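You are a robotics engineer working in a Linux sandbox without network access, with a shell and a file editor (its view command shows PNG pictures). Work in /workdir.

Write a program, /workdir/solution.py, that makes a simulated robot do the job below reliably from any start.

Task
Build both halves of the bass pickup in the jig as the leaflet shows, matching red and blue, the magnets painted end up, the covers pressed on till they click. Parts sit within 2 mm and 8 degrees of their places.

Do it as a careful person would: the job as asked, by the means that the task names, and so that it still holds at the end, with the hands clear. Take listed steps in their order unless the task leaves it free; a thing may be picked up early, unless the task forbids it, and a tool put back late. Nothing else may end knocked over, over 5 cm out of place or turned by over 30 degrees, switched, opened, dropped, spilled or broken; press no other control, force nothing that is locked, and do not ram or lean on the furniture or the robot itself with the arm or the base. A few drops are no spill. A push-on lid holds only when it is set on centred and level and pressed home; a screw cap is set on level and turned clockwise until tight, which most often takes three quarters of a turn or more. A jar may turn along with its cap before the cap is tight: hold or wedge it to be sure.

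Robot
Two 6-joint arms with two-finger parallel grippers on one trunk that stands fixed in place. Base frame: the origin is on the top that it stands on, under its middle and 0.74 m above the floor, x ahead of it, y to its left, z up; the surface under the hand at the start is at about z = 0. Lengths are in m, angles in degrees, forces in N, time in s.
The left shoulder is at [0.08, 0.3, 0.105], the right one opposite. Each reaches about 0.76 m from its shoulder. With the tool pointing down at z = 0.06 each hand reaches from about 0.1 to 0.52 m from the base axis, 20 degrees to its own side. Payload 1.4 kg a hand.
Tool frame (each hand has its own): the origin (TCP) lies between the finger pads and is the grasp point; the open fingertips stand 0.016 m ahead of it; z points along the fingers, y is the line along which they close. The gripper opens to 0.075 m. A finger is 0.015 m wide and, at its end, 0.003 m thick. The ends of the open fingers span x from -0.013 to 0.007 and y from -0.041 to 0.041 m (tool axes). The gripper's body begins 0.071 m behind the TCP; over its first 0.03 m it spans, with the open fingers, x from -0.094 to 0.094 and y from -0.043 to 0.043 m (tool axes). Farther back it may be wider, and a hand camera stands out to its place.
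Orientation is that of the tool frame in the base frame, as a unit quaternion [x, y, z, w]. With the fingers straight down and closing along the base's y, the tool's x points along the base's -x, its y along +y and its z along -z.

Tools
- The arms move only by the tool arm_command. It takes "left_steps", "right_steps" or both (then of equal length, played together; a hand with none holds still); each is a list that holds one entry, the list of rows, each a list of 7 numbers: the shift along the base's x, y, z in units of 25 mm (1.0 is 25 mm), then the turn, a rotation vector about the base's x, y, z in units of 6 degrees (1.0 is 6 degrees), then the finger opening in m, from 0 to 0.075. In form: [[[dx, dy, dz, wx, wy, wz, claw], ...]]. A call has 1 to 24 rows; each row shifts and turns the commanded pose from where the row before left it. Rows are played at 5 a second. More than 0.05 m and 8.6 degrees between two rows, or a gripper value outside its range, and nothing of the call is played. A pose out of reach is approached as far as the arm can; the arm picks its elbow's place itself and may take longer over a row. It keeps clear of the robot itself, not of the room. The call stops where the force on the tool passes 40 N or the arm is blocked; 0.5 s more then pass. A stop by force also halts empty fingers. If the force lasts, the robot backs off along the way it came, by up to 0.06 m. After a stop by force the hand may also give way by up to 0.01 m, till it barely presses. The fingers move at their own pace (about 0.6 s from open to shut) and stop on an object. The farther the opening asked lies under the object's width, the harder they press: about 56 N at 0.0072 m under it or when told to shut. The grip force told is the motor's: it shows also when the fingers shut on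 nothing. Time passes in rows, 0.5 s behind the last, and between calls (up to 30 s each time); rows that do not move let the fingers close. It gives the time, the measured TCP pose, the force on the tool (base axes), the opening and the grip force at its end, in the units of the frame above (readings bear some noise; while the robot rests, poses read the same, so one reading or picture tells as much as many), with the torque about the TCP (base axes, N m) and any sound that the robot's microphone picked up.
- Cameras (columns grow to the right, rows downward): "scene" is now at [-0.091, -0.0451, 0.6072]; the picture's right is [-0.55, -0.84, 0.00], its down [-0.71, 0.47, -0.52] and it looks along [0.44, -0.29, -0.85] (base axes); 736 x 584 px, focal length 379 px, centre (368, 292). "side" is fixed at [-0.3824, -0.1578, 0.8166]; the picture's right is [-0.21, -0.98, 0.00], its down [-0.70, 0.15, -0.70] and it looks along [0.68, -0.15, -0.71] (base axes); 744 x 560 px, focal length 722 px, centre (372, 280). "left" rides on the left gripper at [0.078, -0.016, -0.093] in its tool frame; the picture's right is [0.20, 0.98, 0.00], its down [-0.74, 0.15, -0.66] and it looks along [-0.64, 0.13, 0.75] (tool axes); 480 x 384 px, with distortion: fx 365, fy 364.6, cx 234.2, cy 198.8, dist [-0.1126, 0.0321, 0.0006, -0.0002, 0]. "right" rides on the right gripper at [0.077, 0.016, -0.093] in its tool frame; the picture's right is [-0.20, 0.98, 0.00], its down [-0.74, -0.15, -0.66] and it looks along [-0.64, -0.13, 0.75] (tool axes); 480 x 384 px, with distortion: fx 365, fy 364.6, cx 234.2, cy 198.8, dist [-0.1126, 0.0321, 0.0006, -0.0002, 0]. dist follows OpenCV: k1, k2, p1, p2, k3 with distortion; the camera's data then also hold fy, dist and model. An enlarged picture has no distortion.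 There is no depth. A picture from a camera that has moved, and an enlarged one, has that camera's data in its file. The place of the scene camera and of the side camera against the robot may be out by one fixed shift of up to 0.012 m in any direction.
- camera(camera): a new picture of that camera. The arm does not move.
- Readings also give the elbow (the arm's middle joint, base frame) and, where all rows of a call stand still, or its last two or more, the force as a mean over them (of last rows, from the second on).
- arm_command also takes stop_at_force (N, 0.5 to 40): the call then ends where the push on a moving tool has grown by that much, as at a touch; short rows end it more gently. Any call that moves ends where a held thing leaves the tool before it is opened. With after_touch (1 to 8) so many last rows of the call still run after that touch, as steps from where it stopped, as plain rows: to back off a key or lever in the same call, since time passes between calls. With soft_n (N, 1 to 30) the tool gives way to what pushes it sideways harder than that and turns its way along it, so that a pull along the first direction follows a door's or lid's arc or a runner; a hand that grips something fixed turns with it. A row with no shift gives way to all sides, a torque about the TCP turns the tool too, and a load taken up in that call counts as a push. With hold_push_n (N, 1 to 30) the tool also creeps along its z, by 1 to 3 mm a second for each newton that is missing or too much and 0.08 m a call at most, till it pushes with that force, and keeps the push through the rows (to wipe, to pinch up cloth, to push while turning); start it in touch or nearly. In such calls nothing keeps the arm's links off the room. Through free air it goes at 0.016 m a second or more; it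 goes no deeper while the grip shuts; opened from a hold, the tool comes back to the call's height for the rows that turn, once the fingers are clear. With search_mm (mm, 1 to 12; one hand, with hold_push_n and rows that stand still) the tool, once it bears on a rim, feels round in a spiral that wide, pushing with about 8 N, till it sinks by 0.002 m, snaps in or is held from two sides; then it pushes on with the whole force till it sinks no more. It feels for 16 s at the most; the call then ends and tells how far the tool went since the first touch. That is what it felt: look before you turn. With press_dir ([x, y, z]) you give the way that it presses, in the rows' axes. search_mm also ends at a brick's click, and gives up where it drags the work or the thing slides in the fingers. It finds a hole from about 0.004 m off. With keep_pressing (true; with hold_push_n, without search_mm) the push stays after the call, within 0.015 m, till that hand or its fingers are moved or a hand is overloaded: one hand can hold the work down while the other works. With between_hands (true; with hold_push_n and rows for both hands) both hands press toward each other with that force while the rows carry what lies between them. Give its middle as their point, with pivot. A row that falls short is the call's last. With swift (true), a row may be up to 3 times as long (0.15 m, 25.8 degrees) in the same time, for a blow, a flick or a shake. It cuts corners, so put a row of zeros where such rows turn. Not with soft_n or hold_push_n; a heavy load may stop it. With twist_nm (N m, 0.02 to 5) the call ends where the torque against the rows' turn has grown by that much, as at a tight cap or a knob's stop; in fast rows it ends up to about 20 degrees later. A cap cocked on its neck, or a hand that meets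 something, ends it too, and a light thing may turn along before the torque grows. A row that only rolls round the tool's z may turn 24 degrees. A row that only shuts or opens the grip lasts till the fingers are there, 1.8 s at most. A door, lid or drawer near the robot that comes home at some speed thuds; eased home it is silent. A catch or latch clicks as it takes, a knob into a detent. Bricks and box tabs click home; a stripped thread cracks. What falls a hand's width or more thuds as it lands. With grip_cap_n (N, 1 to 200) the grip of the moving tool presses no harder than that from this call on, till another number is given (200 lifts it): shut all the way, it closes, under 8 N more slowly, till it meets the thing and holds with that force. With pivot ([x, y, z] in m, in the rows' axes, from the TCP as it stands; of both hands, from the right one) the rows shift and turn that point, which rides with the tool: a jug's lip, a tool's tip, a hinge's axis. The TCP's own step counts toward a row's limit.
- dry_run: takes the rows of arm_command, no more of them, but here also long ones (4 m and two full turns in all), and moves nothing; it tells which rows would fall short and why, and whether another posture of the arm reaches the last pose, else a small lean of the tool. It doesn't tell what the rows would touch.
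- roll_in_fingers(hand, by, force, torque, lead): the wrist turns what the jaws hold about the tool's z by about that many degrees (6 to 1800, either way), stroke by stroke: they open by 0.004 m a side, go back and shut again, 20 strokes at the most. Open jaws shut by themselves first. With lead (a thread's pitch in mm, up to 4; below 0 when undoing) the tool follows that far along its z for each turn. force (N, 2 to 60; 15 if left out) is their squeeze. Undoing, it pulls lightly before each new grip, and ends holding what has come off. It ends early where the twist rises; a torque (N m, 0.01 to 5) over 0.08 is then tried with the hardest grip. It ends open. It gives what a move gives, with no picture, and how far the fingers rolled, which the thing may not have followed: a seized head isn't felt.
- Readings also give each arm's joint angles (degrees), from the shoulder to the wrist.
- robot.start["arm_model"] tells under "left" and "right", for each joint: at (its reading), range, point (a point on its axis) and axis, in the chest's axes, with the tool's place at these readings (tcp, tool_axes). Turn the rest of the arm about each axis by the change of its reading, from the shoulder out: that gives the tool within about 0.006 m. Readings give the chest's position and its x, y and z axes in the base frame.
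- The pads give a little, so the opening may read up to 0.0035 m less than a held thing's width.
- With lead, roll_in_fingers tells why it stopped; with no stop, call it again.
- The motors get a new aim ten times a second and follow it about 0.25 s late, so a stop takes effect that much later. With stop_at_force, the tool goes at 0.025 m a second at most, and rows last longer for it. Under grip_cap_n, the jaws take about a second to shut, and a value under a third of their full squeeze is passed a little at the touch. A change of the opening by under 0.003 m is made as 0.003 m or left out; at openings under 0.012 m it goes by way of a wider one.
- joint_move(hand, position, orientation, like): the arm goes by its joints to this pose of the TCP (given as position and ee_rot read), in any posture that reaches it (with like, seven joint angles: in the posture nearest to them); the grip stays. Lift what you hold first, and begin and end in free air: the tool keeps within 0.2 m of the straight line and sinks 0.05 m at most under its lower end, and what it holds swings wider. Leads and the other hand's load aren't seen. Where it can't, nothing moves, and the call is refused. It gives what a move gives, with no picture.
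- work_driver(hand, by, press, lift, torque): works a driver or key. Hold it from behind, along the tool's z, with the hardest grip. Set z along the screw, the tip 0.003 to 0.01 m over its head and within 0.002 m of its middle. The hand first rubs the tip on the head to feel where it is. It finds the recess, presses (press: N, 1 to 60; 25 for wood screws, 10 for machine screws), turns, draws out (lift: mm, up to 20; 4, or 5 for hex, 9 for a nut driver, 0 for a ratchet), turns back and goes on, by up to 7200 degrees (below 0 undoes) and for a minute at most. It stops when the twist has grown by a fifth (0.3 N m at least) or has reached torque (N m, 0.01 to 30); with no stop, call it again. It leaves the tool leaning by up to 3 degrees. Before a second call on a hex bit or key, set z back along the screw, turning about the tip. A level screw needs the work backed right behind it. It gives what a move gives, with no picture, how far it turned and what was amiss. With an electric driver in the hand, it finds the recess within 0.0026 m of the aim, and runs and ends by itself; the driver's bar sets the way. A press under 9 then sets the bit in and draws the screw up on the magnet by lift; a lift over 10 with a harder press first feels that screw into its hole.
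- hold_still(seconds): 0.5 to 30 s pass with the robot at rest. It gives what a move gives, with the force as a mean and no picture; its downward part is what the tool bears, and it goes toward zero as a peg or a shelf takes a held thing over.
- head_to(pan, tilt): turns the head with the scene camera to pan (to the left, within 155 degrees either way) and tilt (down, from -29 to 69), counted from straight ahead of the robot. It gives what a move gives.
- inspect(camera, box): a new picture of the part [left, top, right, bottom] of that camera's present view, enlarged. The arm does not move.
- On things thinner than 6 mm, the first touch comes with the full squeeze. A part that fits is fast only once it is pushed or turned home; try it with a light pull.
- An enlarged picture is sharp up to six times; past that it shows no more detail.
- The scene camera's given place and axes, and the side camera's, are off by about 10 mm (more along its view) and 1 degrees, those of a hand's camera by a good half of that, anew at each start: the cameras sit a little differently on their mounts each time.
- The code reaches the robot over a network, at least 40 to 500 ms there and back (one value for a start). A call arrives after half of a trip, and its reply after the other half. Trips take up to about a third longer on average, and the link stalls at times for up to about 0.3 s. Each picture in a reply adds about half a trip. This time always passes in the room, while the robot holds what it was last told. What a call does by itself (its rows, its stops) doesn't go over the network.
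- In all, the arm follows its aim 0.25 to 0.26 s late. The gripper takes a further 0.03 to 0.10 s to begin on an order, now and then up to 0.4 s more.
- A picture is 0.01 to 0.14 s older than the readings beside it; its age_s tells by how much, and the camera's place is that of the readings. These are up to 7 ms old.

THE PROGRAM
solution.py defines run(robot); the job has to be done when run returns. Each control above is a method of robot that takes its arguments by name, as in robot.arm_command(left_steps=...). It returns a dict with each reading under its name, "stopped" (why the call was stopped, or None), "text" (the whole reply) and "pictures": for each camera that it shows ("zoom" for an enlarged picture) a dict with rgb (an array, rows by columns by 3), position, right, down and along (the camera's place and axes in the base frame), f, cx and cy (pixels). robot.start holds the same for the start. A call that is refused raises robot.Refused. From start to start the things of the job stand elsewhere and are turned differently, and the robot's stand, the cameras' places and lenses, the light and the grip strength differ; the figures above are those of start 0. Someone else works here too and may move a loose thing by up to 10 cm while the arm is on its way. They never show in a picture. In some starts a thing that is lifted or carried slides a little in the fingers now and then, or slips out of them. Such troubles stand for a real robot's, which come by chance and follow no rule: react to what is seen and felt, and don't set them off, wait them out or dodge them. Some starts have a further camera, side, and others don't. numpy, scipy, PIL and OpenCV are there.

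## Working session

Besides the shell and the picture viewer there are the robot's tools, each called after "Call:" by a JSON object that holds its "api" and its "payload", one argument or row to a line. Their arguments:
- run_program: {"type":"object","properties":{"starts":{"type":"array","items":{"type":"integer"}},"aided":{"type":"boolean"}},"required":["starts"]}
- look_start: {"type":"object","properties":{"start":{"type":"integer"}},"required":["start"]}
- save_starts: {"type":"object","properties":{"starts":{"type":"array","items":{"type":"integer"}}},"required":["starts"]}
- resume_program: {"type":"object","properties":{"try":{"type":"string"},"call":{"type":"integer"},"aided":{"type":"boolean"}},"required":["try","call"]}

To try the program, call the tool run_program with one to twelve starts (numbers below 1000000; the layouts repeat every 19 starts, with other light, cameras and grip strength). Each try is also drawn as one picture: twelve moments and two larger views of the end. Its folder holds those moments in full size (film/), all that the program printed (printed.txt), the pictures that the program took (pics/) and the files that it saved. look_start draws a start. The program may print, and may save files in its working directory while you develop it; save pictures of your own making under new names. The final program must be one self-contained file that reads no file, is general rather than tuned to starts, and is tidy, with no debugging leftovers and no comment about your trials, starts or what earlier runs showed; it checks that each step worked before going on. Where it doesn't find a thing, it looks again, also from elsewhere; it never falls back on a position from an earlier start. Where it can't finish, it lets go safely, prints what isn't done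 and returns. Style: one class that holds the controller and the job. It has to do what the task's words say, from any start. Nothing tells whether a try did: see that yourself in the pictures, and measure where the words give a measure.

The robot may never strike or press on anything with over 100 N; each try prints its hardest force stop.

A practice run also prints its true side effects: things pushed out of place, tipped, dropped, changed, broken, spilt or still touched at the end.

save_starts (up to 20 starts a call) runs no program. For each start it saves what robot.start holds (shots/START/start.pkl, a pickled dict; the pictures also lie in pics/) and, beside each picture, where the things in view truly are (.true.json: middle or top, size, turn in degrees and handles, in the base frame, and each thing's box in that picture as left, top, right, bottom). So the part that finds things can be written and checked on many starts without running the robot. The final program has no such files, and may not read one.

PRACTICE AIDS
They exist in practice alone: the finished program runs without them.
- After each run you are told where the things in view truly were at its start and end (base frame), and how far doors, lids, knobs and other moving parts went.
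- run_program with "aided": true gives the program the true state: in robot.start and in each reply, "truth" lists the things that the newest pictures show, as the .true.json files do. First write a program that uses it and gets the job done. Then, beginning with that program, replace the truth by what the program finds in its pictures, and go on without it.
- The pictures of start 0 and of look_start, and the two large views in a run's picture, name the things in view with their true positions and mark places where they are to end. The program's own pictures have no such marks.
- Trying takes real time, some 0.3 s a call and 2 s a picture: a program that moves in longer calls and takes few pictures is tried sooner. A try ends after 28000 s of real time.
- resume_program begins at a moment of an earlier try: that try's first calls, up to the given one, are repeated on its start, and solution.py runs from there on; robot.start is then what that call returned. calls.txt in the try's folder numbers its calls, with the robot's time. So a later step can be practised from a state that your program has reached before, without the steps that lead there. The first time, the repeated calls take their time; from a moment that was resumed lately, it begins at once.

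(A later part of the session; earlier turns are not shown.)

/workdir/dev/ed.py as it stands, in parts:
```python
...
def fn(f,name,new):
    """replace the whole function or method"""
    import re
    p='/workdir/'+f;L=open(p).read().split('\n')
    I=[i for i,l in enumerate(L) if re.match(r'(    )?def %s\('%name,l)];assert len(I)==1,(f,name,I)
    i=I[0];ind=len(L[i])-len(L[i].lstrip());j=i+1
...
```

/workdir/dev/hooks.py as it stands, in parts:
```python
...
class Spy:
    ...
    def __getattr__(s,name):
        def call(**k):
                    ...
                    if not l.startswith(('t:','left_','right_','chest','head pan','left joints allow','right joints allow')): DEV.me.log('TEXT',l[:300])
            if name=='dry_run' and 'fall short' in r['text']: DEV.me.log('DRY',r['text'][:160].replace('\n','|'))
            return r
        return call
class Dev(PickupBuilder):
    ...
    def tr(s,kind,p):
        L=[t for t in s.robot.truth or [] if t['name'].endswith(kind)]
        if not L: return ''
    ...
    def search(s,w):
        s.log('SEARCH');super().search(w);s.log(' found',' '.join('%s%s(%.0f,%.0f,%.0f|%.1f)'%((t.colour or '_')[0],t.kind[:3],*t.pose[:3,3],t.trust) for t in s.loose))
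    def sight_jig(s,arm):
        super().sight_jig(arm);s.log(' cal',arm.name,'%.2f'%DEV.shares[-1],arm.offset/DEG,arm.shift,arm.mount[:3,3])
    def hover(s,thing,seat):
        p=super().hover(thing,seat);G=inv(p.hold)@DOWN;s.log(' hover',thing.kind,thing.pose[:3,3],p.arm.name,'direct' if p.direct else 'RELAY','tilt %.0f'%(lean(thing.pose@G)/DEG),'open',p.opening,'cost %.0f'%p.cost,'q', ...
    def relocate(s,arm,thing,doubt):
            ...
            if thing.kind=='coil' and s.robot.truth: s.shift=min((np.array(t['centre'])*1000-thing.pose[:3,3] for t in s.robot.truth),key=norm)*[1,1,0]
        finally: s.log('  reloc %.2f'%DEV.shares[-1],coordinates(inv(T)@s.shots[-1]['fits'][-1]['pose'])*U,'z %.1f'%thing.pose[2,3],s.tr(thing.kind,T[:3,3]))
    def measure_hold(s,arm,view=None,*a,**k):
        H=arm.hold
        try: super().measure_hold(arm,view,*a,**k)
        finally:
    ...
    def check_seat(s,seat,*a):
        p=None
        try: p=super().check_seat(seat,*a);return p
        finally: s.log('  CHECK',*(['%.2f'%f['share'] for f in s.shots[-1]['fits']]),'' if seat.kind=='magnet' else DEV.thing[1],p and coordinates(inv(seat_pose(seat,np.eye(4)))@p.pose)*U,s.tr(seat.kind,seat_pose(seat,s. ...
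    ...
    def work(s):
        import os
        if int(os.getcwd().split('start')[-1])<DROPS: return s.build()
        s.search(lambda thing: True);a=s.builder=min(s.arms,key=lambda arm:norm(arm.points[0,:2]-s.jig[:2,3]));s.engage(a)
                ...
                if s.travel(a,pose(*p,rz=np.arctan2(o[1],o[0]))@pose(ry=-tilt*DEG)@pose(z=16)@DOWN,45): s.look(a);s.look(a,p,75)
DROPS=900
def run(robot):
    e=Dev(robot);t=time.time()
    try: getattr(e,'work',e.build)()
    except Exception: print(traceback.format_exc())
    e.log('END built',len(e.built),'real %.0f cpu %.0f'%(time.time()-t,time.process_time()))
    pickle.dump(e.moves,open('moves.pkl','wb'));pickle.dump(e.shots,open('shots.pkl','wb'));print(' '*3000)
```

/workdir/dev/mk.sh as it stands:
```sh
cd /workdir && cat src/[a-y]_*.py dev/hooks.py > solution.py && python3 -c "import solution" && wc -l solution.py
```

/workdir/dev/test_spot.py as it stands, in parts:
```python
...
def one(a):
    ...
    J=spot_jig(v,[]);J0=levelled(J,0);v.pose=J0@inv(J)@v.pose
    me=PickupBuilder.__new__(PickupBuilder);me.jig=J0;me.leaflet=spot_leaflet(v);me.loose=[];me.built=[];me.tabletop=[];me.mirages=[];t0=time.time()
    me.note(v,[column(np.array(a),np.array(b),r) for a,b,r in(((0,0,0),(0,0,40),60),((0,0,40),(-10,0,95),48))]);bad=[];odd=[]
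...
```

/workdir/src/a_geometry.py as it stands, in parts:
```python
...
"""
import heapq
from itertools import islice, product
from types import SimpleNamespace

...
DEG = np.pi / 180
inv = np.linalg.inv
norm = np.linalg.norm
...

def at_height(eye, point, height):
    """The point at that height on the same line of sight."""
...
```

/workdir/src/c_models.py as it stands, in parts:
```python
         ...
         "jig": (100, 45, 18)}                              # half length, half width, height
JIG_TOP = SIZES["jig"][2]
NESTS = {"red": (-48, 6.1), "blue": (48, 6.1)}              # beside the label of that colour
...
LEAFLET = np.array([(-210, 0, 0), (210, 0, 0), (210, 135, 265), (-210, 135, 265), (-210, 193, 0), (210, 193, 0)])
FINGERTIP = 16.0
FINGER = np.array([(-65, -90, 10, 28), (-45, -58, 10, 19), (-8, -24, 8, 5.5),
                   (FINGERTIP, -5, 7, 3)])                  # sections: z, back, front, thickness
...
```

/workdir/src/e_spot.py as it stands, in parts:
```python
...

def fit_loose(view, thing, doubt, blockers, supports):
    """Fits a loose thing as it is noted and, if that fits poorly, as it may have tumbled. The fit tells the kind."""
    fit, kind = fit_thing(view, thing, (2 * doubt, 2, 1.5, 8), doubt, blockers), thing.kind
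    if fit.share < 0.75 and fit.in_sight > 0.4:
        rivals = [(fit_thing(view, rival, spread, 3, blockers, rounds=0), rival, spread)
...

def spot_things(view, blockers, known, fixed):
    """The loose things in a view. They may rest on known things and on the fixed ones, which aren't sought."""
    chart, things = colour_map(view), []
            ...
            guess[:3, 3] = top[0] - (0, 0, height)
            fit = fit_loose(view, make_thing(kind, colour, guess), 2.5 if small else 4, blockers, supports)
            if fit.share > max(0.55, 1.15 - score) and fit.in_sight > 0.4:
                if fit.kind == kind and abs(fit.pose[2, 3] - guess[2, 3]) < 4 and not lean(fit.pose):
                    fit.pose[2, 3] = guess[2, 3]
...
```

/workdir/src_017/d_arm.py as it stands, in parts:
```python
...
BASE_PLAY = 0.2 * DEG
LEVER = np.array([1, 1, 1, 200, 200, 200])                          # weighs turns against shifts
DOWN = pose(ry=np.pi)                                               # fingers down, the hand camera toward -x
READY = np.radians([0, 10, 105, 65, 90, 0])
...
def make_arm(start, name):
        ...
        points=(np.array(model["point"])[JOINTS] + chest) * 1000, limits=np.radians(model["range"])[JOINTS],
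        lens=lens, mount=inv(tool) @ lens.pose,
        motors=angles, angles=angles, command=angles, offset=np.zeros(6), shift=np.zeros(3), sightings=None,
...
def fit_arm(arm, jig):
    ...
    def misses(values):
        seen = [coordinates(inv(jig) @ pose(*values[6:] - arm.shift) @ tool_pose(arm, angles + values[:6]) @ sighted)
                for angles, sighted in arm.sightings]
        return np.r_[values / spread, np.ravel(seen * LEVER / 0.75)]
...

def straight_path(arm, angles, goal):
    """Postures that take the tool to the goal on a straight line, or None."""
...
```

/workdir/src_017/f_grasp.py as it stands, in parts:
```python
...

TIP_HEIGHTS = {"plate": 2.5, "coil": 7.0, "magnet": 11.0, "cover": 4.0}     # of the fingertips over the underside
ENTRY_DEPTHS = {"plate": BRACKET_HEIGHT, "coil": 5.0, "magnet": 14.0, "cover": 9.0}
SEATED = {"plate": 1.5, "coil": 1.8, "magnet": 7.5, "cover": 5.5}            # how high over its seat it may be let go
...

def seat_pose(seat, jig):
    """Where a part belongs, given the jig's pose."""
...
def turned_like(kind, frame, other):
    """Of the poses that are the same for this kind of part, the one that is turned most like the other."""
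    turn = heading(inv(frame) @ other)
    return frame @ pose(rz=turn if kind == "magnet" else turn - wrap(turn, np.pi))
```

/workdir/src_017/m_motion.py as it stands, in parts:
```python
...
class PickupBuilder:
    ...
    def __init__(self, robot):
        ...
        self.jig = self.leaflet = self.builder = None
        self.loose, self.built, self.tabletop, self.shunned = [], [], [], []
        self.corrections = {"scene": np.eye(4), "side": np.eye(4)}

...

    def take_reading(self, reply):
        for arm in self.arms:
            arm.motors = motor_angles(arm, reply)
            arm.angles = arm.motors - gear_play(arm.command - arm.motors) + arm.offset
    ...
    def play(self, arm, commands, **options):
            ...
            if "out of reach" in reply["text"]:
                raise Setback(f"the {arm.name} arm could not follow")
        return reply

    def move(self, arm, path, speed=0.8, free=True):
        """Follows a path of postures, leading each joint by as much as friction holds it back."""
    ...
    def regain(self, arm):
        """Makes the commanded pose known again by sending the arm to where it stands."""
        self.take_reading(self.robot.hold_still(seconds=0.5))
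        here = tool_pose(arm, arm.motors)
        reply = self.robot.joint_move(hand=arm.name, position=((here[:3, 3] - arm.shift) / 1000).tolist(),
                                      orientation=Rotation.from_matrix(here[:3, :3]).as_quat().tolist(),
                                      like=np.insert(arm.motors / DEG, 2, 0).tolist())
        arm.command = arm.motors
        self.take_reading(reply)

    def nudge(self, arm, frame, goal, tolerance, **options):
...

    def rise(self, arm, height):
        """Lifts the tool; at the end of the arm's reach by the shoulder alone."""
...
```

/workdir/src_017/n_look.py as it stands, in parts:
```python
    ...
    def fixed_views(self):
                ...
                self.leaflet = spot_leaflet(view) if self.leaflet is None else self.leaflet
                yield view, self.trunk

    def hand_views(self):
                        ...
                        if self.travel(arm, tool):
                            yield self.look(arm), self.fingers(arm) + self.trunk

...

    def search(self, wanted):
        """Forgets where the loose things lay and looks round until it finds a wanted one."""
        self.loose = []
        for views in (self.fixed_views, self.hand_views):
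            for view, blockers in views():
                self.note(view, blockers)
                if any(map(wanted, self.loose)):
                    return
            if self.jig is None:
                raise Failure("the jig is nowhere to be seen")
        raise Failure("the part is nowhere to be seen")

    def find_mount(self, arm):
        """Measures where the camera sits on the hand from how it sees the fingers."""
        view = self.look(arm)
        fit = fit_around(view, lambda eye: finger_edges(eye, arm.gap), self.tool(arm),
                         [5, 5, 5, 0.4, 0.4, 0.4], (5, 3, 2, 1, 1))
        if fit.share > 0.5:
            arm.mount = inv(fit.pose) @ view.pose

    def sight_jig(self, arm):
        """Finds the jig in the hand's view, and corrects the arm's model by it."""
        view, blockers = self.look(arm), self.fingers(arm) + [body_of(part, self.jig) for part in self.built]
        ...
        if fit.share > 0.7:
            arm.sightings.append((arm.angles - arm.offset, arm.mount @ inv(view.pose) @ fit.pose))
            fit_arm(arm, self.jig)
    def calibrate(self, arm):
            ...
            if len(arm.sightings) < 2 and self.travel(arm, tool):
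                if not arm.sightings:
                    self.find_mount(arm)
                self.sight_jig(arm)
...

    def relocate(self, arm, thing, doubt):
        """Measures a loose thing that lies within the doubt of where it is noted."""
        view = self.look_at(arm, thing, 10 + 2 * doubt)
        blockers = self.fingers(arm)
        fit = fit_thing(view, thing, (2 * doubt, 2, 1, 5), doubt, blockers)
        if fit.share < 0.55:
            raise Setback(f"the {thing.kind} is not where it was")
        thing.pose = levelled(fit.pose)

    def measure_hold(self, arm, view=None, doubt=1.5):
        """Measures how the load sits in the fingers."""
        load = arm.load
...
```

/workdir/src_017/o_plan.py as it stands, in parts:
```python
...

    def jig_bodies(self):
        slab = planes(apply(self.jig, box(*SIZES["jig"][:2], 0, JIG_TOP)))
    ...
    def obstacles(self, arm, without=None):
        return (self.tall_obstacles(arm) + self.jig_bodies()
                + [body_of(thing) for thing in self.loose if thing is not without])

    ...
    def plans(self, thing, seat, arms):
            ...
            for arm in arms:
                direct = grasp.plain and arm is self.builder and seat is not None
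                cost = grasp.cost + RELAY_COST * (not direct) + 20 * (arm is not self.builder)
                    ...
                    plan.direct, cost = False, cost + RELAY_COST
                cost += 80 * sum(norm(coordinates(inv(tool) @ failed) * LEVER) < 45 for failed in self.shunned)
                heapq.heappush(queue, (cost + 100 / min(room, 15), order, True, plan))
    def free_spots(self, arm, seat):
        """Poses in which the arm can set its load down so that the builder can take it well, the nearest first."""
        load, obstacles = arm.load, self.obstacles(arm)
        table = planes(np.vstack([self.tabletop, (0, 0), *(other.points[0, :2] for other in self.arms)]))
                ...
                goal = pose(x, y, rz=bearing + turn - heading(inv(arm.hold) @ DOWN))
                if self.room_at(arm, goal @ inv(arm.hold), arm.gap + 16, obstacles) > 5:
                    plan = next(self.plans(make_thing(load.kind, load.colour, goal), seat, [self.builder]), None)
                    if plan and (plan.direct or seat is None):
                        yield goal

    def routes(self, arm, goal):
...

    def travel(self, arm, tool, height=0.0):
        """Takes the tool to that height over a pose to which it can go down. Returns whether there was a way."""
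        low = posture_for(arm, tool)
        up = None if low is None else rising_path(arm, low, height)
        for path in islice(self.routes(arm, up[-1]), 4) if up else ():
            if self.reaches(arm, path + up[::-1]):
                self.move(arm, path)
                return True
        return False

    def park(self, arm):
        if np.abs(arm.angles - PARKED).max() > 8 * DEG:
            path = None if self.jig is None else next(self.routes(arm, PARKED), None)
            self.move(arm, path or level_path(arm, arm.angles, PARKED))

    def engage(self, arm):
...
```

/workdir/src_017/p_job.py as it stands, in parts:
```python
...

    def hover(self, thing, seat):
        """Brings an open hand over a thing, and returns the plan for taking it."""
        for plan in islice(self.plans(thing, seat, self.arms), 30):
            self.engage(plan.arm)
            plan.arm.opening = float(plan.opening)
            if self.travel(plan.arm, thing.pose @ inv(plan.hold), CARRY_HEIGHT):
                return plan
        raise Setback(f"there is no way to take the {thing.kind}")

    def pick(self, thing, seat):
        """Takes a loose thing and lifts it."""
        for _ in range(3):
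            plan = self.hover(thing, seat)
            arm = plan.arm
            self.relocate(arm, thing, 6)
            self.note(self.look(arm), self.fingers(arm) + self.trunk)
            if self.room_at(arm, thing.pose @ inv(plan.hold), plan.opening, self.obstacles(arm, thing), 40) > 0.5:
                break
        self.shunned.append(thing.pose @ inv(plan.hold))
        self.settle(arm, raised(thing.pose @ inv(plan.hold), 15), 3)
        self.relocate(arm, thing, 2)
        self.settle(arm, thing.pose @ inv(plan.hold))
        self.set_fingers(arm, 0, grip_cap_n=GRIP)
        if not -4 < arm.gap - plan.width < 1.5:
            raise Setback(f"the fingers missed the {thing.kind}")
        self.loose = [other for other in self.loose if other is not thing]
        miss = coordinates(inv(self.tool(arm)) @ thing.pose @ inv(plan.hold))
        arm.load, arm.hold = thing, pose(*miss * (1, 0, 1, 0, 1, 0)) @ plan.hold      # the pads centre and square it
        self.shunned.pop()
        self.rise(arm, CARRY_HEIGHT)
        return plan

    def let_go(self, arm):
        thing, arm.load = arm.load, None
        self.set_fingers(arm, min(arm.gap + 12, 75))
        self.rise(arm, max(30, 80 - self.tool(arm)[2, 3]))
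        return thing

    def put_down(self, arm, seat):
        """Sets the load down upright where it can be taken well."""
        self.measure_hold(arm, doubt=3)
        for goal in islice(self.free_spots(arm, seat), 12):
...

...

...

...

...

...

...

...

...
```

```bash
cd /workdir && python3 - <<'E'
import sys;sys.path.insert(0,'dev')
from ed import *
sub('src/a_geometry.py','import heapq\n','import heapq\nimport re\n','''def at_height(''','''def apart(frame, other):
    """How far two poses lie apart, their turn counted in."""
    return norm(coordinates(inv(frame) @ other) * LEVER)


def at_height(''','''inv = np''','''LEVER = np.array([1, 1, 1, 200, 200, 200])      # weighs turns against shifts
inv = np''')
sub('src/d_arm.py','''LEVER = np.array([1, 1, 1, 200, 200, 200])                          # weighs turns against shifts
''','')
fn('src/f_grasp.py','grasps','''
def make_grasps(tips, tilt, width, use, cost):
    """A grasp with a wide and with a narrow opening. The hand leans about the fingertips toward its camera's side."""
    hold = inv(tips @ pose(ry=-tilt * DEG) @ pose(1, 0, FINGERTIP) @ DOWN)
    return [SimpleNamespace(hold=hold, width=width, opening=min(width + play, 75), use=use, cost=cost + (22 - play) / 2)
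            for play in (22, 12)]


def grasps(thing):
    """The ways to take a thing: its pose in the tool frame, its width between the pads, the opening, use and cost.

    A grasp serves to insert the thing, to stand it up, or only to move it to a better place.
    """
    half_length, half_width, _ = SIZES[thing.kind]
    if thing.kind == "magnet":
        for turn, tilt in product(range(0, 360, 15), TILTS):
            yield from make_grasps(pose(z=TIP_HEIGHTS["magnet"], rz=turn * DEG), tilt, 2 * half_width,
                                   "insert" if -10 <= tilt <= 18 else "move", 0.6 * abs(tilt))
        return
    fallen, lowest = thing.kind == "fallen magnet", corners_of(thing)[:, 2].min()
    for turn, tilt in product((0, 90, 180, 270), TILTS + (-41,) * fallen):
        lengthwise = turn % 180 == 90
        for shift in (0,) if fallen else (0, -7) if lengthwise else (0, -6, 6, -19, 19):
            tips = pose(2.5 * (fallen and not lengthwise), rz=turn * DEG) @ pose(
                shift, 0, TIP_HEIGHTS[thing.kind] + 6 * np.sin(abs(tilt) * DEG))
            use, cost = "move", 0.6 * abs(tilt) + abs(shift) + 15 * lengthwise + RELAY_COST * fallen
            if fallen and (turn, tilt) in ((0, -41), (180, 41)):
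                use, cost = "stand up", 0
            elif -10 <= tilt <= 18 and abs(shift) < 8 and not lengthwise and not fallen:
                use = "insert"
            for grasp in make_grasps(tips, tilt, 2 * (half_length if lengthwise else half_width), use, cost):
                hand = apply(thing.pose @ inv(grasp.hold), np.vstack([*finger_bodies(grasp.opening), GRIPPER_BODY]))
                if hand[:, 2].min() > lowest - 2 or not lean(thing.pose):
                    yield grasp
''')
sub('src/f_grasp.py','''TIP_HEIGHTS = {"plate": 2.5, "coil": 7.0, "magnet": 11.0, "cover": 4.0}     # of the fingertips over the underside
''','''TILTS = (0, 10, -10, 18, -20, 27, -30, 35, 41, 46, 50)
TIP_HEIGHTS = {"plate": 2.5, "coil": 7.0, "magnet": 11.0, "cover": 4.0,
               "fallen magnet": 0.5}                                         # of the fingertips over the underside
''','''def seat_pose(''','''def eased(hold):
    """The slight lean that a load is given when it is set down, where the hand would else lean onto the table."""
    hand = inv(hold) @ DOWN
    axis, limit = np.cross(hand[:3, 2], (0, 0, 1)), (47 if hand[2, 0] > 0 else 44) * DEG
    return pose(0, 0, 0, *axis / max(norm(axis), 0.1) * max(0, lean(hand) - limit))


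def seat_pose(''','''    turn = heading(inv(frame) @ other)
''','''    turn = heading(inv(frame) @ other) * (kind != "fallen magnet")
''')
sub('src/c_models.py','''FINGERTIP = 16.0
''','''GRIPPER_BODY = box(94, 43, -101, -71)
FINGERTIP = 16.0
''')

# ---- motion
sub('src/m_motion.py','''        self.loose, self.built, self.tabletop, self.shunned = [], [], [], []
''','''        self.loose, self.built = [], []     # things on the table; parts in the jig, in its frame
        self.tabletop = []                  # places where things have been seen to stand
        self.mirages, self.shunned = [], []     # places where a thing was sought in vain; grasps that failed
        self.outdated, self.clicks = False, 0
''','''    def take_reading(self, reply):
''','''    def take_reading(self, reply):
        self.clicks += bool(re.search("heard:.*(snap|click)", reply["text"]))
''','''could not follow")
''','''could not follow")
            if arm.load is not None and arm.gap < 3:
                raise Setback(f"the {arm.load.kind} slipped out")
''','''        self.take_reading(self.robot.hold_still(seconds=0.5))
        here = tool_pose(arm, arm.motors)
        reply = self.robot.joint_move(hand=arm.name, position=((here[:3, 3] - arm.shift) / 1000).tolist(),
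                                      orientation=Rotation.from_matrix(here[:3, :3]).as_quat().tolist(),
                                      like=np.insert(arm.motors / DEG, 2, 0).tolist())
        arm.command = arm.motors
        self.take_reading(reply)
''','''        self.take_reading(self.robot.hold_still(seconds=1.0))
        here, arm.command = tool_pose(arm, arm.motors), arm.motors
        with suppress(self.robot.Refused):
            self.take_reading(self.robot.joint_move(
                hand=arm.name, position=((here[:3, 3] - arm.shift) / 1000).tolist(),
                orientation=Rotation.from_matrix(here[:3, :3]).as_quat().tolist(),
                like=np.insert(arm.motors / DEG, 2, 0).tolist()))
''','''    def rise(self''','''    def touch_down(self, arm, steps=4):
        """Lowers the tool in small steps until it bears lightly on something."""
        origin = self.tool(arm)
        for _ in range(steps):
            before = self.tool(arm)
            self.nudge(arm, before, raised(origin, before[2, 3] - origin[2, 3] - 4), (0, 0.5, 9, 9), speed=0.08, free=False)
            if before[2, 3] - self.tool(arm)[2, 3] < 2:
                break

    def rise(self''')
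sub('src/a_geometry.py','import re\n','import re\nfrom contextlib import suppress\n')

# ---- looking
fn('src/n_look.py','note','''
    def fixed_things(self):
        """The jig, its labels and the parts in it."""
        labels = [make_thing("label", colour, pose(x, LABEL_ROW, JIG_TOP)) for colour, (x, _) in NESTS.items()]
        return [make_thing(thing.kind, thing.colour, self.jig @ thing.pose)
                for thing in (make_thing("jig", None, np.eye(4)), *labels, *self.built)]

    def note(self, view, blockers):
        """Adds the loose things in a view to those that are known, and corrects those that it shows from near."""
        if self.leaflet is not None:
            blockers = blockers + [grown(planes(apply(self.leaflet, LEAFLET)), 16)]
        unmatched = list(self.loose)
        for thing in spot_things(view, blockers + self.trunk, self.loose, self.fixed_things()):
            place = thing.pose[:3, 3]
            gaps = [norm(other.pose[:3, 3] - place) if sort_of(other) == sort_of(thing) else np.inf for other in unmatched]
            if min(gaps, default=np.inf) > 20:
                thing.trust -= 0.5 * sum(norm(mirage - place) < 20 for mirage in self.mirages)
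                self.loose.append(thing)
                self.tabletop.append(place[:2])
                continue
            known = unmatched.pop(np.argmin(gaps))
            if norm(place - view.pose[:3, 3]) < 270:
                known.kind, known.pose = thing.kind, turned_like(thing.kind, thing.pose, known.pose)

    def forget(self, thing):
        self.loose = [other for other in self.loose if other is not thing]
''')
fn('src/n_look.py','search','''
    def search(self, wanted):
        """Looks round, from one place after another, until a wanted thing shows clearly."""
        for views in (self.fixed_views, self.hand_views):
            for view, blockers in views():
                self.note(view, blockers)
                self.outdated = False
                if any(wanted(thing) and thing.trust > 1 for thing in self.loose):
                    return
            if self.jig is None:
                raise Setback("the jig is nowhere to be seen")
        if not any(map(wanted, self.loose)):
            raise Failure("the part is nowhere to be seen")
''')
sub('src/n_look.py','yield view, self.trunk','yield view, []','self.fingers(arm) + self.trunk','self.fingers(arm)')
fn('src/n_look.py','relocate','''
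    def relocate(self, arm, thing, doubt):
        """Measures a loose thing that lies within the doubt of where it is noted."""
        view = self.look_at(arm, thing, 10 + 2 * doubt)
        fit = fit_loose(view, thing, doubt, self.fingers(arm), self.loose + self.fixed_things())
        if fit.share < 0.55:
            self.forget(thing)
            self.mirages.append(thing.pose[:3, 3])
            raise Setback(f"the {thing.kind} is not where it was")
        thing.kind, thing.pose = fit.kind, turned_like(fit.kind, fit.pose, thing.pose)
''')
fn('src/n_look.py','measure_hold','''
    def measure_hold(self, arm, view=None):
        """Measures how the load sits in the fingers, in which it may have slid. Returns whether it was made out."""
        load, fits = arm.load, []
        load.pose = self.tool(arm) @ arm.hold
        doubts, view = (1, 5) if view else (3, 6), view or self.look_at(arm, load, 8)
        for doubt, tip in zip(doubts, (1.5, 6)):
            if not fits or fits[0].share < 0.6:
                fits.append(fit_thing(view, load, (doubt, doubt, tip, 1), doubt, self.fingers(arm)))
        fit = fits[-1] if fits[-1].count > 1.15 * fits[0].count else fits[0]
        if fit.share < 0.35:
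            return False
        if "magnet" in load.kind:       # too small for its size to tell its distance
            sight = fit.pose[:3, 3] - view.pose[:3, 3]
            fit.pose[:3, 3] += sight * (norm(load.pose[:3, 3] - view.pose[:3, 3]) / norm(sight) - 1)
        load.pose, arm.hold = fit.pose, inv(self.tool(arm)) @ fit.pose
        return True
''')
fn('src/n_look.py','find_mount','''
    def find_mount(self, arm):
        """Measures where the camera sits on the hand from how it sees the fingers."""
        view = self.look(arm)
        fit = max((fit_around(view, lambda eye: finger_edges(eye, arm.gap), pose(*view.pose[:3, 2] * depth) @ self.tool(arm),
                              [6, 6, 6, 0.4, 0.4, 0.4], (5, 3, 2, 1, 1)) for depth in (0, -9, 9, -18, 18)),
                  key=lambda fit: fit.count)
        if fit.share > arm.mount_share:
            arm.mount, arm.mount_share = inv(fit.pose) @ view.pose, fit.share
''')
sub('src/d_arm.py','mount=inv(tool) @ lens.pose,','mount=inv(tool) @ lens.pose, mount_share=0.5,')
sub('src/n_look.py','''                if not arm.sightings:
                    self.find_mount''','''                if arm.mount_share < 0.8:
                    self.find_mount''')
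E
sed -i 's/me.mirages=\[\];/me.mirages=[];me.trunk=[];/' dev/test_spot.py
export OMP_NUM_THREADS=1 OPENBLAS_NUM_THREADS=1; timeout 570 python3 dev/test_spot.py '01[3-7]_*'
```

```text
38 81s BAD  hol1.64(118,-98,0,0°) ODD  hol1.36(481,-367,-0,0°) bcoi1.79(469,-137,1,0°) MISSED
39 56s BAD  hol1.63(163,-28,0,0°) ODD MISSED
40 79s BAD  pla1.32(526,-656,8,20°)  pla1.23(614,-733,10,22°) ODD bcoi1.62(517,-525,1,0°) MISSED
42 47s BAD ODD  cov1.55(231,267,-0,0°) rcoi1.79(516,191,-0,0°) MISSED
46 65s BAD bmag1.85(53,169,0,0°) ODD bcoi1.77(-43,106,0,0°) MISSED
47 65s BAD ODD MISSED
50 73s BAD ODD rcoi1.75(545,186,-0,0°) MISSED
51 37s BAD  hol1.63(98,36,0,0°) ODD  pla1.79(251,161,1,0°) MISSED
53 67s BAD bfal1.19(229,51,0,0°) ODD MISSED
54 61s BAD ODD  hol1.61(176,-50,1,0°) rcoi1.65(263,-296,-1,0°)  pla1.79(747,-302,1,0°) rmag1.64(165,-37,7,0°) MISSED
66 53s BAD ODD  pla1.87(361,82,0,0°) MISSEDmultiprocessing.pool.RemoteTraceback: 
"""
Traceback (most recent call last):
  File "/workdir/dev/test_spot.py", line 6, in one
    d,k=a;s=int(d.split('start')[1]);v=get_tiles(d) if '012_' in d else overview(d,k);TR=truth_all(s)
                                                                        ~~~~~~~~^^^^^
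  File "/workdir/dev/test_spot.py", line 3, in overview
    r=FakeRobot(d);i=[i for i,f in enumerate(r.files) if f.endswith('_scene.png')][k];r.files=r.files[i:]
                     ~~~~~~~~~~~~~~~~~~~~~~~~~~~~~~~~~~~~~~~~~~~~~~~~~~~~~~~~~~~~~^^^
IndexError: list index out of range
"""

The above exception was the direct cause of the following exception:

Traceback (most recent call last):
  File "/workdir/dev/test_spot.py", line 22, in <module>
    for r in mp.Pool(2).imap(one,A): print(*r,flush=True)
             ~~~~~~~~~~~~~~~^^^^^^^
IndexError: list index out of range
```

```bash
cd /workdir && python3 - <<'E'
import sys;sys.path.insert(0,'dev')
from ed import *
sub('src/e_spot.py','def fit_loose(view, thing, doubt, blockers, supports):','def fit_loose(view, thing, doubt, blockers, supports, tumbled=True):','    if fit.share < 0.75 and fit.in_sight','    if tumbled and fit.share < 0.75 and fit.in_sight',
'''def spot_things(view, blockers, known, fixed):
    """The loose things in a view. They may rest on known things and on the fixed ones, which aren't sought."""''','''def spot_things(view, blockers, known, fixed, mishaps):
    """The loose things in a view.

    They may rest on known things or on the fixed ones, and near the place of a mishap they may have tumbled.
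    """''','''            fit = fit_loose(view, make_thing(kind, colour, guess), 2.5 if small else 4, blockers, supports)
''','''            tumbled = any(norm(place[:2] - top[0, :2]) < 170 for place in mishaps)
            fit = fit_loose(view, make_thing(kind, colour, guess), 2.5 if small else 4, blockers, supports, tumbled)
''','not lean(fit.pose)','lean(fit.pose) < DEG')
sub('src/f_grasp.py','hand[:, 2].min() > lowest - 2 or not lean(thing.pose)','lean(thing.pose) < DEG or hand[:, 2].min() > lowest - 2')
sub('src/n_look.py','self.loose, self.fixed_things()):','self.loose, self.fixed_things(), self.mishaps):')
sub('src/m_motion.py','''        self.mirages, self.shunned = [], []     # places where a thing was sought in vain; grasps that failed
''','''        self.mirages = []                   # places where a thing was sought in vain
        self.mishaps = []                   # places where a step went wrong
        self.shunned = []                   # grasps that failed
''')

# ---- planning
fn('src/o_plan.py','jig_bodies','')
sub('src/o_plan.py','''        return (self.tall_obstacles(arm) + self.jig_bodies()
                + [body_of(thing) for thing in self.loose if thing is not without])''','''        return (self.tall_obstacles(arm) + bracket_bodies(self.jig)
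                + [body_of(thing) for thing in self.fixed_things() + self.loose if thing is not without])''',
'grasp.plain and','grasp.use == "insert" and','norm(coordinates(inv(tool) @ failed) * LEVER)','apart(tool, failed)',
'''                if self.room_at(arm, goal @ inv(arm.hold), arm.gap + 16, obstacles) > 5:
                    plan = next(self.plans(make_thing(load.kind, load.colour, goal), seat, [self.builder]), None)
                    if plan and (plan.direct or seat is None):
                        yield goal
''','''                if self.room_for_load(arm, goal @ ease) > 5:
                    plan = next(self.plans(make_thing(load.kind, load.colour, goal), seat, [self.builder]), None)
                    if plan and (plan.direct or plan.use == "stand up" or seat is None):
                        yield goal @ ease

    def room_for_load(self, arm, goal):
        """The clearance of the hand and its load when that is set down in this pose."""
        obstacles = self.obstacles(arm)
        return min(self.room_at(arm, goal @ inv(arm.hold), arm.gap + 16, obstacles),
                   clearance(carried(part_balls(arm.load.kind), raised(goal, 4)), obstacles) - 3)
''','load, obstacles = arm.load, self.obstacles(arm)','load, ease, obstacles = arm.load, eased(arm.hold), self.obstacles(arm)')
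fn('src/o_plan.py','reaches','''
    def first_refused(self, arm, postures):
        """The index of the first of these postures that the robot would not reach, or None."""
        steps = [[row for row, _ in self.rows(arm, [angles - arm.offset for angles in postures], split=False)]]
        short = re.search(r"fall short: row (\\d+)", self.robot.dry_run(**{arm.name + "_steps": steps})["text"])
        return int(short[1]) - 1 if short else None
''')
fn('src/o_plan.py','travel','''
    def travel(self, arm, tool, height=0.0):
        """Takes the tool to that height over a pose to which it can go down. Returns whether there was a way."""
        low = posture_for(arm, tool)
        up = None if low is None else rising_path(arm, low, height)
        for path in islice(self.routes(arm, up[-1]), 8) if up else ():
            samples = [path[i] for i in np.linspace(0, len(path) - 1, 15, endpoint=False).astype(int)]
            refused = self.first_refused(arm, samples + up[::-1] + postures_round(low))
            if refused is None:
                self.move(arm, path)
                return True
            if refused >= len(samples) - 1:
                break
        return False
''')
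sub('src/o_plan.py','np.abs(arm.angles - PARKED).max() > 8 * DEG','not is_parked(arm)')
sub('src/d_arm.py','def straight_path(','''def postures_round(angles):
    """Postures that the commands may pass through while they lead the joints to these angles."""
    return [angles + DEAD_BAND * (swing, lift, 1, 1, 0, 0) for swing, lift in product((1, -1), repeat=2)]


def is_parked(arm):
    return np.abs(arm.angles - PARKED).max() < 8 * DEG


def straight_path(''')

# ---- job
P='src/p_job.py'
fn(P,'hover','''
    def hover(self, thing, seat):
        """Brings an open hand over a thing, and returns the plan for taking it."""
        refused = []
        for plan in self.plans(thing, seat, self.arms):
            if not any(other.arm is plan.arm and apart(inv(other.hold), inv(plan.hold)) < 10 for other in refused):
                self.engage(plan.arm)
                plan.arm.opening = float(plan.opening)
                if self.travel(plan.arm, thing.pose @ inv(plan.hold), CARRY_HEIGHT):
                    return plan
                refused.append(plan)
        self.give_up_on(thing, "is out of the hands' reach")

    def aim(self, thing, seat):
        """Hovers over a thing till the plan for it still holds after a look from near, and returns that plan."""
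        for _ in range(5):
            plan, kind = self.hover(thing, seat), thing.kind
            arm, planned = plan.arm, thing.pose @ inv(plan.hold)
            self.note(self.look(arm), self.fingers(arm))
            self.relocate(arm, thing, 5)
            tool = thing.pose @ inv(plan.hold)
            if (thing.kind == kind and apart(planned, tool) < 50
                    and self.room_at(arm, tool, plan.opening, self.obstacles(arm, thing), 40) > 0.5
                    and self.first_refused(arm, postures_round(posture_for(arm, tool))) is None):
                return plan
        raise Setback(f"there is no sure way to take the {thing.kind}")
''')
fn(P,'pick','''
    def pick(self, thing, seat):
        """Takes a loose thing and lifts it."""
        plan = self.aim(thing, seat)
        arm, planned = plan.arm, thing.pose @ inv(plan.hold)
        self.shunned.append(planned)
        self.settle(arm, raised(planned, 15), 3)
        self.relocate(arm, thing, 2)
        if apart(planned, thing.pose @ inv(plan.hold)) > 40:
            raise Setback(f"the {thing.kind} lies otherwise than it seemed")
        self.settle(arm, thing.pose @ inv(plan.hold))
        if thing.kind == "fallen magnet":       # so low that the fingertips have to feel for what it lies on
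            self.touch_down(arm, 2)
            thing.pose[2, 3] = (self.tool(arm) @ plan.hold)[2, 3] + TIP_HEIGHTS[thing.kind]
        self.set_fingers(arm, 0, grip_cap_n=GRIP)
        if not -4 < arm.gap - plan.width < 1.5:
            raise Setback(f"the fingers missed the {thing.kind}")
        self.forget(thing)
        self.shunned.pop()
        miss = coordinates(inv(self.tool(arm)) @ thing.pose @ inv(plan.hold))
        arm.load, arm.hold = thing, pose(*miss * (1, 0, 1, 0, 1, 0)) @ plan.hold      # the pads centre and square it
        if plan.use == "stand up":
            thing.kind, arm.hold = "magnet", arm.hold @ FALLEN
        self.rise(arm, CARRY_HEIGHT)
        return plan
''')
fn(P,'put_down','''
    def put_down(self, arm, seat):
        """Sets the load down where it can be taken well."""
        self.measure_hold(arm)
        for goal in islice(self.free_spots(arm, seat), 20):
            if not self.travel(arm, goal @ inv(arm.hold), CARRY_HEIGHT):
                continue
            self.measure_hold(arm)
            self.note(self.look(arm), self.fingers(arm) + [grown(body_of(arm.load), 3)])
            if self.room_for_load(arm, goal) > 2:
                self.settle(arm, raised(goal, 5) @ inv(arm.hold), 1.5)
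                self.touch_down(arm)
                arm.load.pose = levelled(self.tool(arm) @ arm.hold, 0)
                self.loose.append(arm.load)
                self.let_go(arm)
                return
        raise Setback(f"there is no room to set the {arm.load.kind} down")
''')
fn(P,'let_go','''
    def let_go(self, arm):
        arm.load = None
        self.set_fingers(arm, min(arm.gap + 12, 75))
        self.rise(arm, max(30, 80 - self.tool(arm)[2, 3]))
''')
sub(P,'(thing.kind, thing.colour) == (seat.kind, seat.colour)','sort_of(thing) == sort_of(seat)','            if not any(map(wanted, self.loose)):','            if self.outdated or not any(map(wanted, self.loose)):',
'''if other.kind == "magnet" and floor_under(other.pose[:3, 3], [thing])]''','''
                      if other.pose[2, 3] > thing.pose[2, 3] - 3 and "magnet" in other.kind != thing.kind
                      and thing.kind in FLOORS and rests_on(other.pose[:3, 3], thing)]''')
sub(P,'''self.loose 
                      if other.pose[2, 3] > thing.pose[2, 3] - 3 and "magnet" in other.kind != thing.kind
                      and thing.kind in FLOORS and''','''self.loose
                      if "magnet" in other.kind and thing.kind in FLOORS and''',
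'''as it is held")

''','''as it is held")
        seat.visited = True

''','''            if thorough or seat.kind != "magnet":
                self.measure_hold(arm, None if thorough else view, 3 if thorough else 1)
''','''            if (thorough or seat.kind != "magnet") and not self.measure_hold(arm, None if thorough else view):
                raise Setback(f"the {seat.kind} is not to be made out in the fingers")
''','''            if seat.base is not None:
''','''            if seat.kind == "magnet":
''','''        for _ in range(5):
            measure(thorough=True)''','''        for side in SIDE_STEPS:
            measure(thorough=True)''','raised(goal, depth), (np.inf','raised(goal, depth) @ pose(*side), (np.inf','norm(miss()[:2]) < 1.2:','norm(miss()[:2] - side) < 1.2:')
sub('src/f_grasp.py','GRIP = ','''SIDE_STEPS = ((0, 0), (0, 0), (0.9, 0), (-0.9, 0), (0, 0.7), (0, -0.7))      # where each try at a seat aims
GRIP = ''')
sub('src/n_look.py','''            self.forget(thing)
            self.mirages.append(thing.pose[:3, 3])
            raise Setback(f"the {thing.kind} is not where it was")
''','''            self.give_up_on(thing, "is not where it was")
''','''    def search(self''','''    def give_up_on(self, thing, reason):
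        self.forget(thing)
        self.mirages.append(thing.pose[:3, 3])
        raise Setback(f"the {thing.kind} {reason}")

    def search(self''')
fn(P,'check_seat','''
    def revisit(self, seat):
        """Brings the builder's empty hand back over a seat."""
        arm = self.builder
        self.engage(arm)
        arm.opening = 42.0
        for tilt in (0, 10, 18):
            hold = inv(pose(z=20, ry=-tilt * DEG) @ pose(z=FINGERTIP) @ DOWN)
            goal = self.approach(seat, hold, self.tall_obstacles(arm))
            if goal is not None and self.travel(arm, goal @ inv(hold), 25):
                return
        raise Setback("the hand can't be brought over the jig")

    def seated_part(self, seat):
        """The part that the hand's camera shows in the seat, or None. One that lies askew counts as loose."""
        arm, part = self.builder, make_thing(seat.kind, seat.colour, seat_pose(seat, np.eye(4)))
        view = self.look(arm, apply(self.jig, (*NESTS[seat.half], 28)), 120)
        jig = self.measure_jig(arm, view, self.jig, make_thing(seat.kind, None, self.jig @ part.pose), True)
        if seat.kind == "magnet":
            self.measure_seated(view, jig, seat.base, self.fingers(arm) + [body_of(part, jig)])
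            mouth = raised(seat_pose(seat, jig), SIZES["coil"][2])
            return part if hole_is_empty(view, mouth, self.fingers(arm)) is False else None
        level = self.measure_seated(view, jig, part, self.fingers(arm))
        blockers = self.fingers(arm) + bracket_bodies(jig) + [body_of(other, jig) for other in self.built]
        free = fit_thing(view, make_thing(seat.kind, seat.colour, level.pose), (2, 3, 3, 2), 1.5, blockers)
        proud = apply(inv(level.pose), corners_of(make_thing(seat.kind, None, free.pose)))[::2, 2].max()
        if free.share > 0.6 and free.count > 1.12 * level.count and proud > 2.3:
            self.loose.append(make_thing(seat.kind, seat.colour, free.pose))
            return None
        return part if level.share > 0.55 or (free.share > 0.65 and apart(level.pose, free.pose) < 8) else None
''')
fn(P,'press','''
    def press(self, seat, place):
        """Presses with both fingertips on a cover, at that place along it, until it clicks or the force is high."""
        arm, hold = self.builder, inv(pose(place + 1, 0, SIZES["cover"][2] + FINGERTIP) @ DOWN)
        goal = turned_like("cover", seat_pose(seat, self.jig), self.tool(arm) @ hold)
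        arm.opening = 16.0
        self.settle(arm, raised(goal, 14) @ inv(hold), 2)
        view = self.look(arm, goal[:3, 3], 110)
        jig = self.measure_jig(arm, view, self.jig, make_thing("cover", None, raised(goal, 1)), True)
        goal = turned_like("cover", seat_pose(seat, jig), goal)
        self.settle(arm, raised(goal, 6) @ inv(hold))
        self.nudge(arm, self.tool(arm), goal @ inv(hold), 0.5, speed=0.08, free=False)
        rest, lead = arm.command, -jacobian(arm, links(arm, arm.angles), apply(goal, (place, 0, 0)))[2] / STIFFNESS
        for push in range(4, 45, 4):
            self.play(arm, [rest + lead * force for force in (push - 2, push, push, push)])
            if self.clicks > seat.clicks or arm.force[2] > 33:
                break
        self.play(arm, [rest + lead * force for force in np.linspace(push, 0, 6)])
        self.rise(arm, 30)
''')
fn(P,'recover','''
    def recover(self):
        """Brings the arms back to a known state, empty or with the load lifted."""
        for arm in self.arms:
            if is_parked(arm):
                continue
            self.regain(arm)
            self.mishaps.append(self.tool(arm)[:3, 3])
            if arm.opening == 0 and (arm.load is None or arm.gap < 3):
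                arm.load, self.outdated = None, self.outdated or arm.load is not None
                self.set_fingers(arm, min(arm.gap + 12, 75))
            if self.tool(arm)[2, 3] < 75:
                self.rise(arm, 85 - self.tool(arm)[2, 3])

    def persist(self, step, *arguments, attempts=10):
        """Does a step, and begins it anew after each setback."""
        for attempt in range(attempts):
            try:
                if attempt:
                    self.recover()
                return step(*arguments)
            except (Setback, self.robot.Refused) as setback:
                print(f"Setback: {setback}")
        raise Failure("there were too many setbacks")

    # ------------------------------------------------------------ the job

    def prepare(self):
        self.search(lambda thing: True)
        self.builder = min(self.arms, key=lambda arm: norm(arm.points[0, :2] - self.jig[:2, 3]))
        self.calibrate(self.builder)
        if not self.builder.sightings:
            raise Setback("the hand's camera does not show the jig")

    def unload(self, seat=None):
        for arm in self.arms:
            if arm.load is not None:
                self.put_down(arm, seat if seat and sort_of(arm.load) == sort_of(seat) else None)
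''')
fn(P,'install','''
    def fill(self, seat):
        """Puts a part into the seat, going on from wherever a setback has left that, and returns the part."""
        self.unload(seat)
        part = None
        if seat.visited:
            self.revisit(seat)
            part = self.seated_part(seat)
        if part is None:
            self.outdated, seat.visited = self.outdated or seat.visited, False
            self.fetch(seat)
            self.insert(seat)
            part = self.seated_part(seat)
        if part is not None and seat.kind == "cover":
            for place in (0, 8, -8):
                if self.clicks == seat.clicks:
                    self.press(seat, place)
            if self.clicks == seat.clicks:
                seat.visited = False
                self.loose.append(make_thing("cover", None, raised(self.jig @ part.pose, 1)))
                raise Setback("the cover did not click")
            part = self.seated_part(seat)
        if part is None:
            raise Setback(f"the {seat.kind} is not in its place")
        return part

    def install(self, kind, colour, half, base, offset):
        """Puts one part into its seat, at that offset from the base part or the jig."""
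        seat = SimpleNamespace(kind=kind, colour=colour, half=half, base=base, offset=offset,
                               visited=False, clicks=self.clicks)
        self.built.append(self.persist(self.fill, seat))
        return self.built[-1]
''')
sub(P,'''        self.search(lambda thing: True)
        self.builder = min(self.arms, key=lambda arm: norm(arm.points[0, :2] - self.jig[:2, 3]))
        self.engage(self.builder)
''','''        self.persist(self.prepare)
''','''        self.park(self.builder)
''','''
    def stand_down(self):
        """Sets down what is still held, and takes the hands clear."""
        self.unload()
        for arm in self.arms:
            self.park(arm)

    def run(self):
        try:
            self.build()
        except Failure as failure:
            built = [part.kind for part in self.built]
            missing = [f"{count - built.count(kind)} {kind}(s)" for kind, count in PART_COUNTS.items()
                       if built.count(kind) < count]
            print(f"Not done, because {failure}. Still to go in: {', '.join(missing)}.")
            with suppress(Setback, self.robot.Refused):
                self.recover()
        try:
            self.persist(self.stand_down, attempts=3)
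        except Failure:
            print("The hands could not be taken clear.")
''')
sub('src/c_models.py','JIG_TOP = ','''PART_COUNTS = {"plate": 2, "coil": 2, "magnet": 8, "cover": 2}
JIG_TOP = ''')
open('src/z_run.py','w').write('''

def run(robot):
    PickupBuilder(robot).run()
''')
# hooks
H='dev/hooks.py'
sub(H,'try: super().measure_hold(arm,view,*a,**k)','try: return super().measure_hold(arm,view,*a,**k)','def check_seat(s','def seated_part(s','super().check_seat(','super().seated_part(',
"            if name=='dry_run' and 'fall short' in r['text']: DEV.me.log('DRY',r['text'][:160].replace('\\n','|'))","            if name=='dry_run' and 'fall short' in r['text']: DEV.me.log('DRY',r['text'][:160].replace('\\n','|').replace(' would fall short',''))",
"return s.build()","return s.run()","super().sight_jig(arm);s.log(' cal',arm.name,'%.2f'%DEV.shares[-1]","super().sight_jig(arm);s.log(' cal',arm.name,len(arm.sightings),'%.2f'%arm.mount_share",
"s.log('SEARCH');super().search(w);s.log(' found',' '.join('%s%s(%.0f,%.0f,%.0f|%.1f)'%((t.colour or '_')[0],t.kind[:3],*t.pose[:3,3],t.trust) for t in s.loose))",
"""s.log('SEARCH');super().search(w)
    def note(s,*a):
        k=len(s.loose);super().note(*a)
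        if s.loose[k:]: s.log(' found',' '.join('%s%s(%.0f,%.0f,%.0f|%.1f)'%((t.colour or '_')[0],t.kind[:3],*t.pose[:3,3],t.trust) for t in s.loose[k:]))""",
"if t['name'].endswith(kind)]","if t['name'].endswith(kind.split()[-1])]","'z %.1f'%thing.pose[2,3],s.tr","thing.kind[:3],'z %.1f'%thing.pose[2,3],s.tr","coordinates(inv(T)@s.shots[-1]['fits'][-1]['pose'])","coordinates(inv(T)@thing.pose)","'  reloc %.2f'%DEV.shares[-1]","'  reloc',*['%.2f'%f['share'] for f in s.shots[-1]['fits'][::max(1,len(s.shots[-1]['fits'])-1)]]")
E
sh dev/mk.sh; python3 -m pyflakes solution.py 2>&1 | head; cat dev/test_plan.py; cat > dev/test_mount.py <<'E'
exec(open('/workdir/dev/tools.py').read())
st=pickle.load(open('shots/0/start.pkl','rb'));out=[]
for d in sorted(glob.glob('runs/01[2-9]_*')):
  for name in('left','right'):
    f=d+'/pics/000_%s.png'%name
    if not os.path.exists(f): continue
    p=json.load(open(f[:-4]+'.json'));p['rgb']=cv2.imread(f)[:,:,::-1].copy()
    me=PickupBuilder(SimpleNamespace(start=st,camera=lambda camera:{'pictures':{camera:p}}));a=me.arms[name=='right'];m=a.mount;me.find_mount(a);out.append(np.r_[a.mount_share,coordinates(inv(m)@a.mount)*U,int(d.split('start')[1])])
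out=np.array(out);print(len(out),out.std(0),np.abs(out).max(0));print(out[out[:,0].argsort()[:6]],out[out[:,-1]==98])
E
python3 dev/test_mount.py
```

```text
1773 solution.py
python3.13: No module named pyflakes
exec(open('/workdir/dev/tools.py').read());exec(open('/workdir/dev/replay.py').read());import time
done=set()
for d in sorted(glob.glob('runs/01[23]_*'))[::-1]:
    s=int(d.split('start')[1])
    if s%19 in done or (len(sys.argv)>1 and str(s%19) not in sys.argv): continue
    done.add(s%19)
    b=PickupBuilder(SimpleNamespace(start=pickle.load(open(f'shots/{s%19}/start.pkl','rb'))))
    c=f'tmp/world{s}.pkl'
    if not os.path.exists(c):
        v=get_overview(d) if '013' in d else get_tiles(d);J=spot_jig(v,jig_edges);b.jig=levelled(J,0);v.pose=b.jig@inv(J)@v.pose;b.leaflet=spot_leaflet(v);b.note(v,b.trunk)
        TR=truth_all(s);E=np.median([min((np.array(x['centre'][:2])*1000-t.pose[:2,3] for x in TR),key=norm) for t in b.loose],0);S=pose(*E)
        for t in b.loose: t.pose=S@t.pose
        pickle.dump((S@b.jig,S@b.leaflet,b.loose,b.tabletop),open(c,'wb'))
    b.jig,b.leaflet,b.loose,b.tabletop=pickle.load(open(c,'rb'))
    b.builder=min(b.arms,key=lambda arm:norm(arm.points[0,:2]-b.jig[:2,3]));out=[];t0=time.time()
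    for t in sorted(b.loose,key=lambda t:(['plate','coil','magnet','cover','holder'].index(t.kind),t.colour!='red')):
        if t.kind=='holder': continue
        seat=SimpleNamespace(kind=t.kind,colour=t.colour,base=None,offset=pose(*NESTS[t.colour or 'blue'],21))
        p=next(b.plans(t,seat,b.arms),None)
        if p is None: out.append('NONE %s %s'%(t.kind,t.pose[:2,3].round()));continue
        T=t.pose@inv(p.hold);room=b.room_at(p.arm,T,p.opening,b.obstacles(p.arm,t));b.loose=[o for o in b.loose if o is not t];arm=p.arm;x=''
        arm.load,arm.hold,arm.gap,arm.opening=t,p.hold,p.width,0;arm.angles=posture_for(arm,raised(T,52))
        g=b.approach(seat,p.hold,b.tall_obstacles(arm)) if p.direct else next(b.free_spots(arm,seat),None)
        if g is None: x='NOSPOT'
        else:
            q=posture_for(arm,levelled(g,54)@inv(p.hold));r=next(b.routes(arm,q),None)
            x='NOROUTE' if r is None else '' if len(r)==len(level_path(arm,arm.angles,q)) else 'via%.0f'%max(tool_pose(arm,a)[2,3] for a in r)
            if not p.direct: x+='->%d,%d'%tuple(g[:2,3])
        arm.load=None
        if p.cost>0 or x or room<8: out.append('%s%s(%.0f,%.0f t%.0f r%.0f%s)'%('' if arm is b.builder else 'H:',t.kind[:3],*t.pose[:2,3],lean(T@DOWN)/DEG,room,x and ' '+x))
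    print(s%19,'%.0fs'%(time.time()-t0),' '.join(out),flush=True)
68 [  0.04   3.53   3.6    7.55   0.29   0.22   0.43 201.93] [  0.97   9.74   9.4   18.72   0.8    0.52   0.97 917.  ]
[[  0.76   3.71  -2.23  -7.67   0.49  -0.2   -0.51  85.  ]
 [  0.82   0.02   0.68 -16.48   0.23   0.06  -0.33  66.  ]
 [  0.83  -5.68   1.77  -1.09   0.1    0.27   0.05  78.  ]
 [  0.85  -1.77  -0.11  16.05  -0.29  -0.21  -0.11  46.  ]
 [  0.85   1.06  -3.92  -5.83   0.06  -0.09  -0.52  47.  ]
 [  0.86  -0.61  -1.53  -5.15   0.49  -0.32  -0.4   28.  ]] [[ 0.93 -0.4  -1.84  4.73  0.47 -0.08 -0.28 98.  ]
 [ 0.93 -3.8  -5.32 18.72  0.12  0.18  0.3  98.  ]]
```

```bash
cd /workdir && python3 - <<'E'
import sys;sys.path.insert(0,'dev')
from ed import *
sub('src/n_look.py','arm.mount @ inv(view.pose) @ fit.pose))','inv(view.pose) @ fit.pose))')
sub('src/d_arm.py','''        seen = [coordinates(inv(jig) @ pose(*values[6:] - arm.shift) @ tool_pose(arm, angles + values[:6]) @ sighted)
                for''','''        into_jig = inv(jig) @ pose(*values[6:] - arm.shift)
        seen = [coordinates(into_jig @ tool_pose(arm, angles + values[:6]) @ arm.mount @ sighted)
                for''')
fn('dev/hooks.py','work','''
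    def travel(s,arm,tool,height=0.):
        k=len(s.built)
        if START>=DROPS and START<1000 and arm.load is not None and k not in s.dropped and (k in(4,5,8,9) or k==[0,1,2,3,12,13][START%6]):
            s.dropped.add(k);low=posture_for(arm,tool);up=low is not None and rising_path(arm,low,height);path=up and next(s.routes(arm,up[-1]),None)
            if path:
                s.move(arm,path[:max(1,int(len(path)*np.random.default_rng(START+k).uniform(.2,.8)))])
                if arm.load.kind=='magnet': s.move(arm,[arm.angles+np.eye(6)[3+k%2]*(-.2 if k!=9 else .2)])
                L,arm.load=arm.load,None;s.set_fingers(arm,arm.gap+10);s.set_fingers(arm,0);arm.load=L;raise Setback('TEST drop')
        return super().travel(arm,tool,height)
    dropped=set()
    def work(s): s.run()
    def touch_down(s,arm,*a):
        z=s.tool(arm)[2,3];n=s.robot.n;super().touch_down(arm,*a);s.log('  touch %d steps %.1f'%(s.robot.n-n,s.tool(arm)[2,3]-z),'F',arm.force,'lean %.0f'%(lean(s.tool(arm)@DOWN)/DEG),'load %.1f'%(lean(s.tool(arm)@arm.hold)/DEG) if arm.load else '')
''')
sub('dev/hooks.py','DROPS=900','import os\nDROPS=900;START=int("0"+"".join(filter(str.isdigit,os.getcwd().split("start")[-1])))')
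E
sh dev/mk.sh
```

```text
1773 solution.py
```

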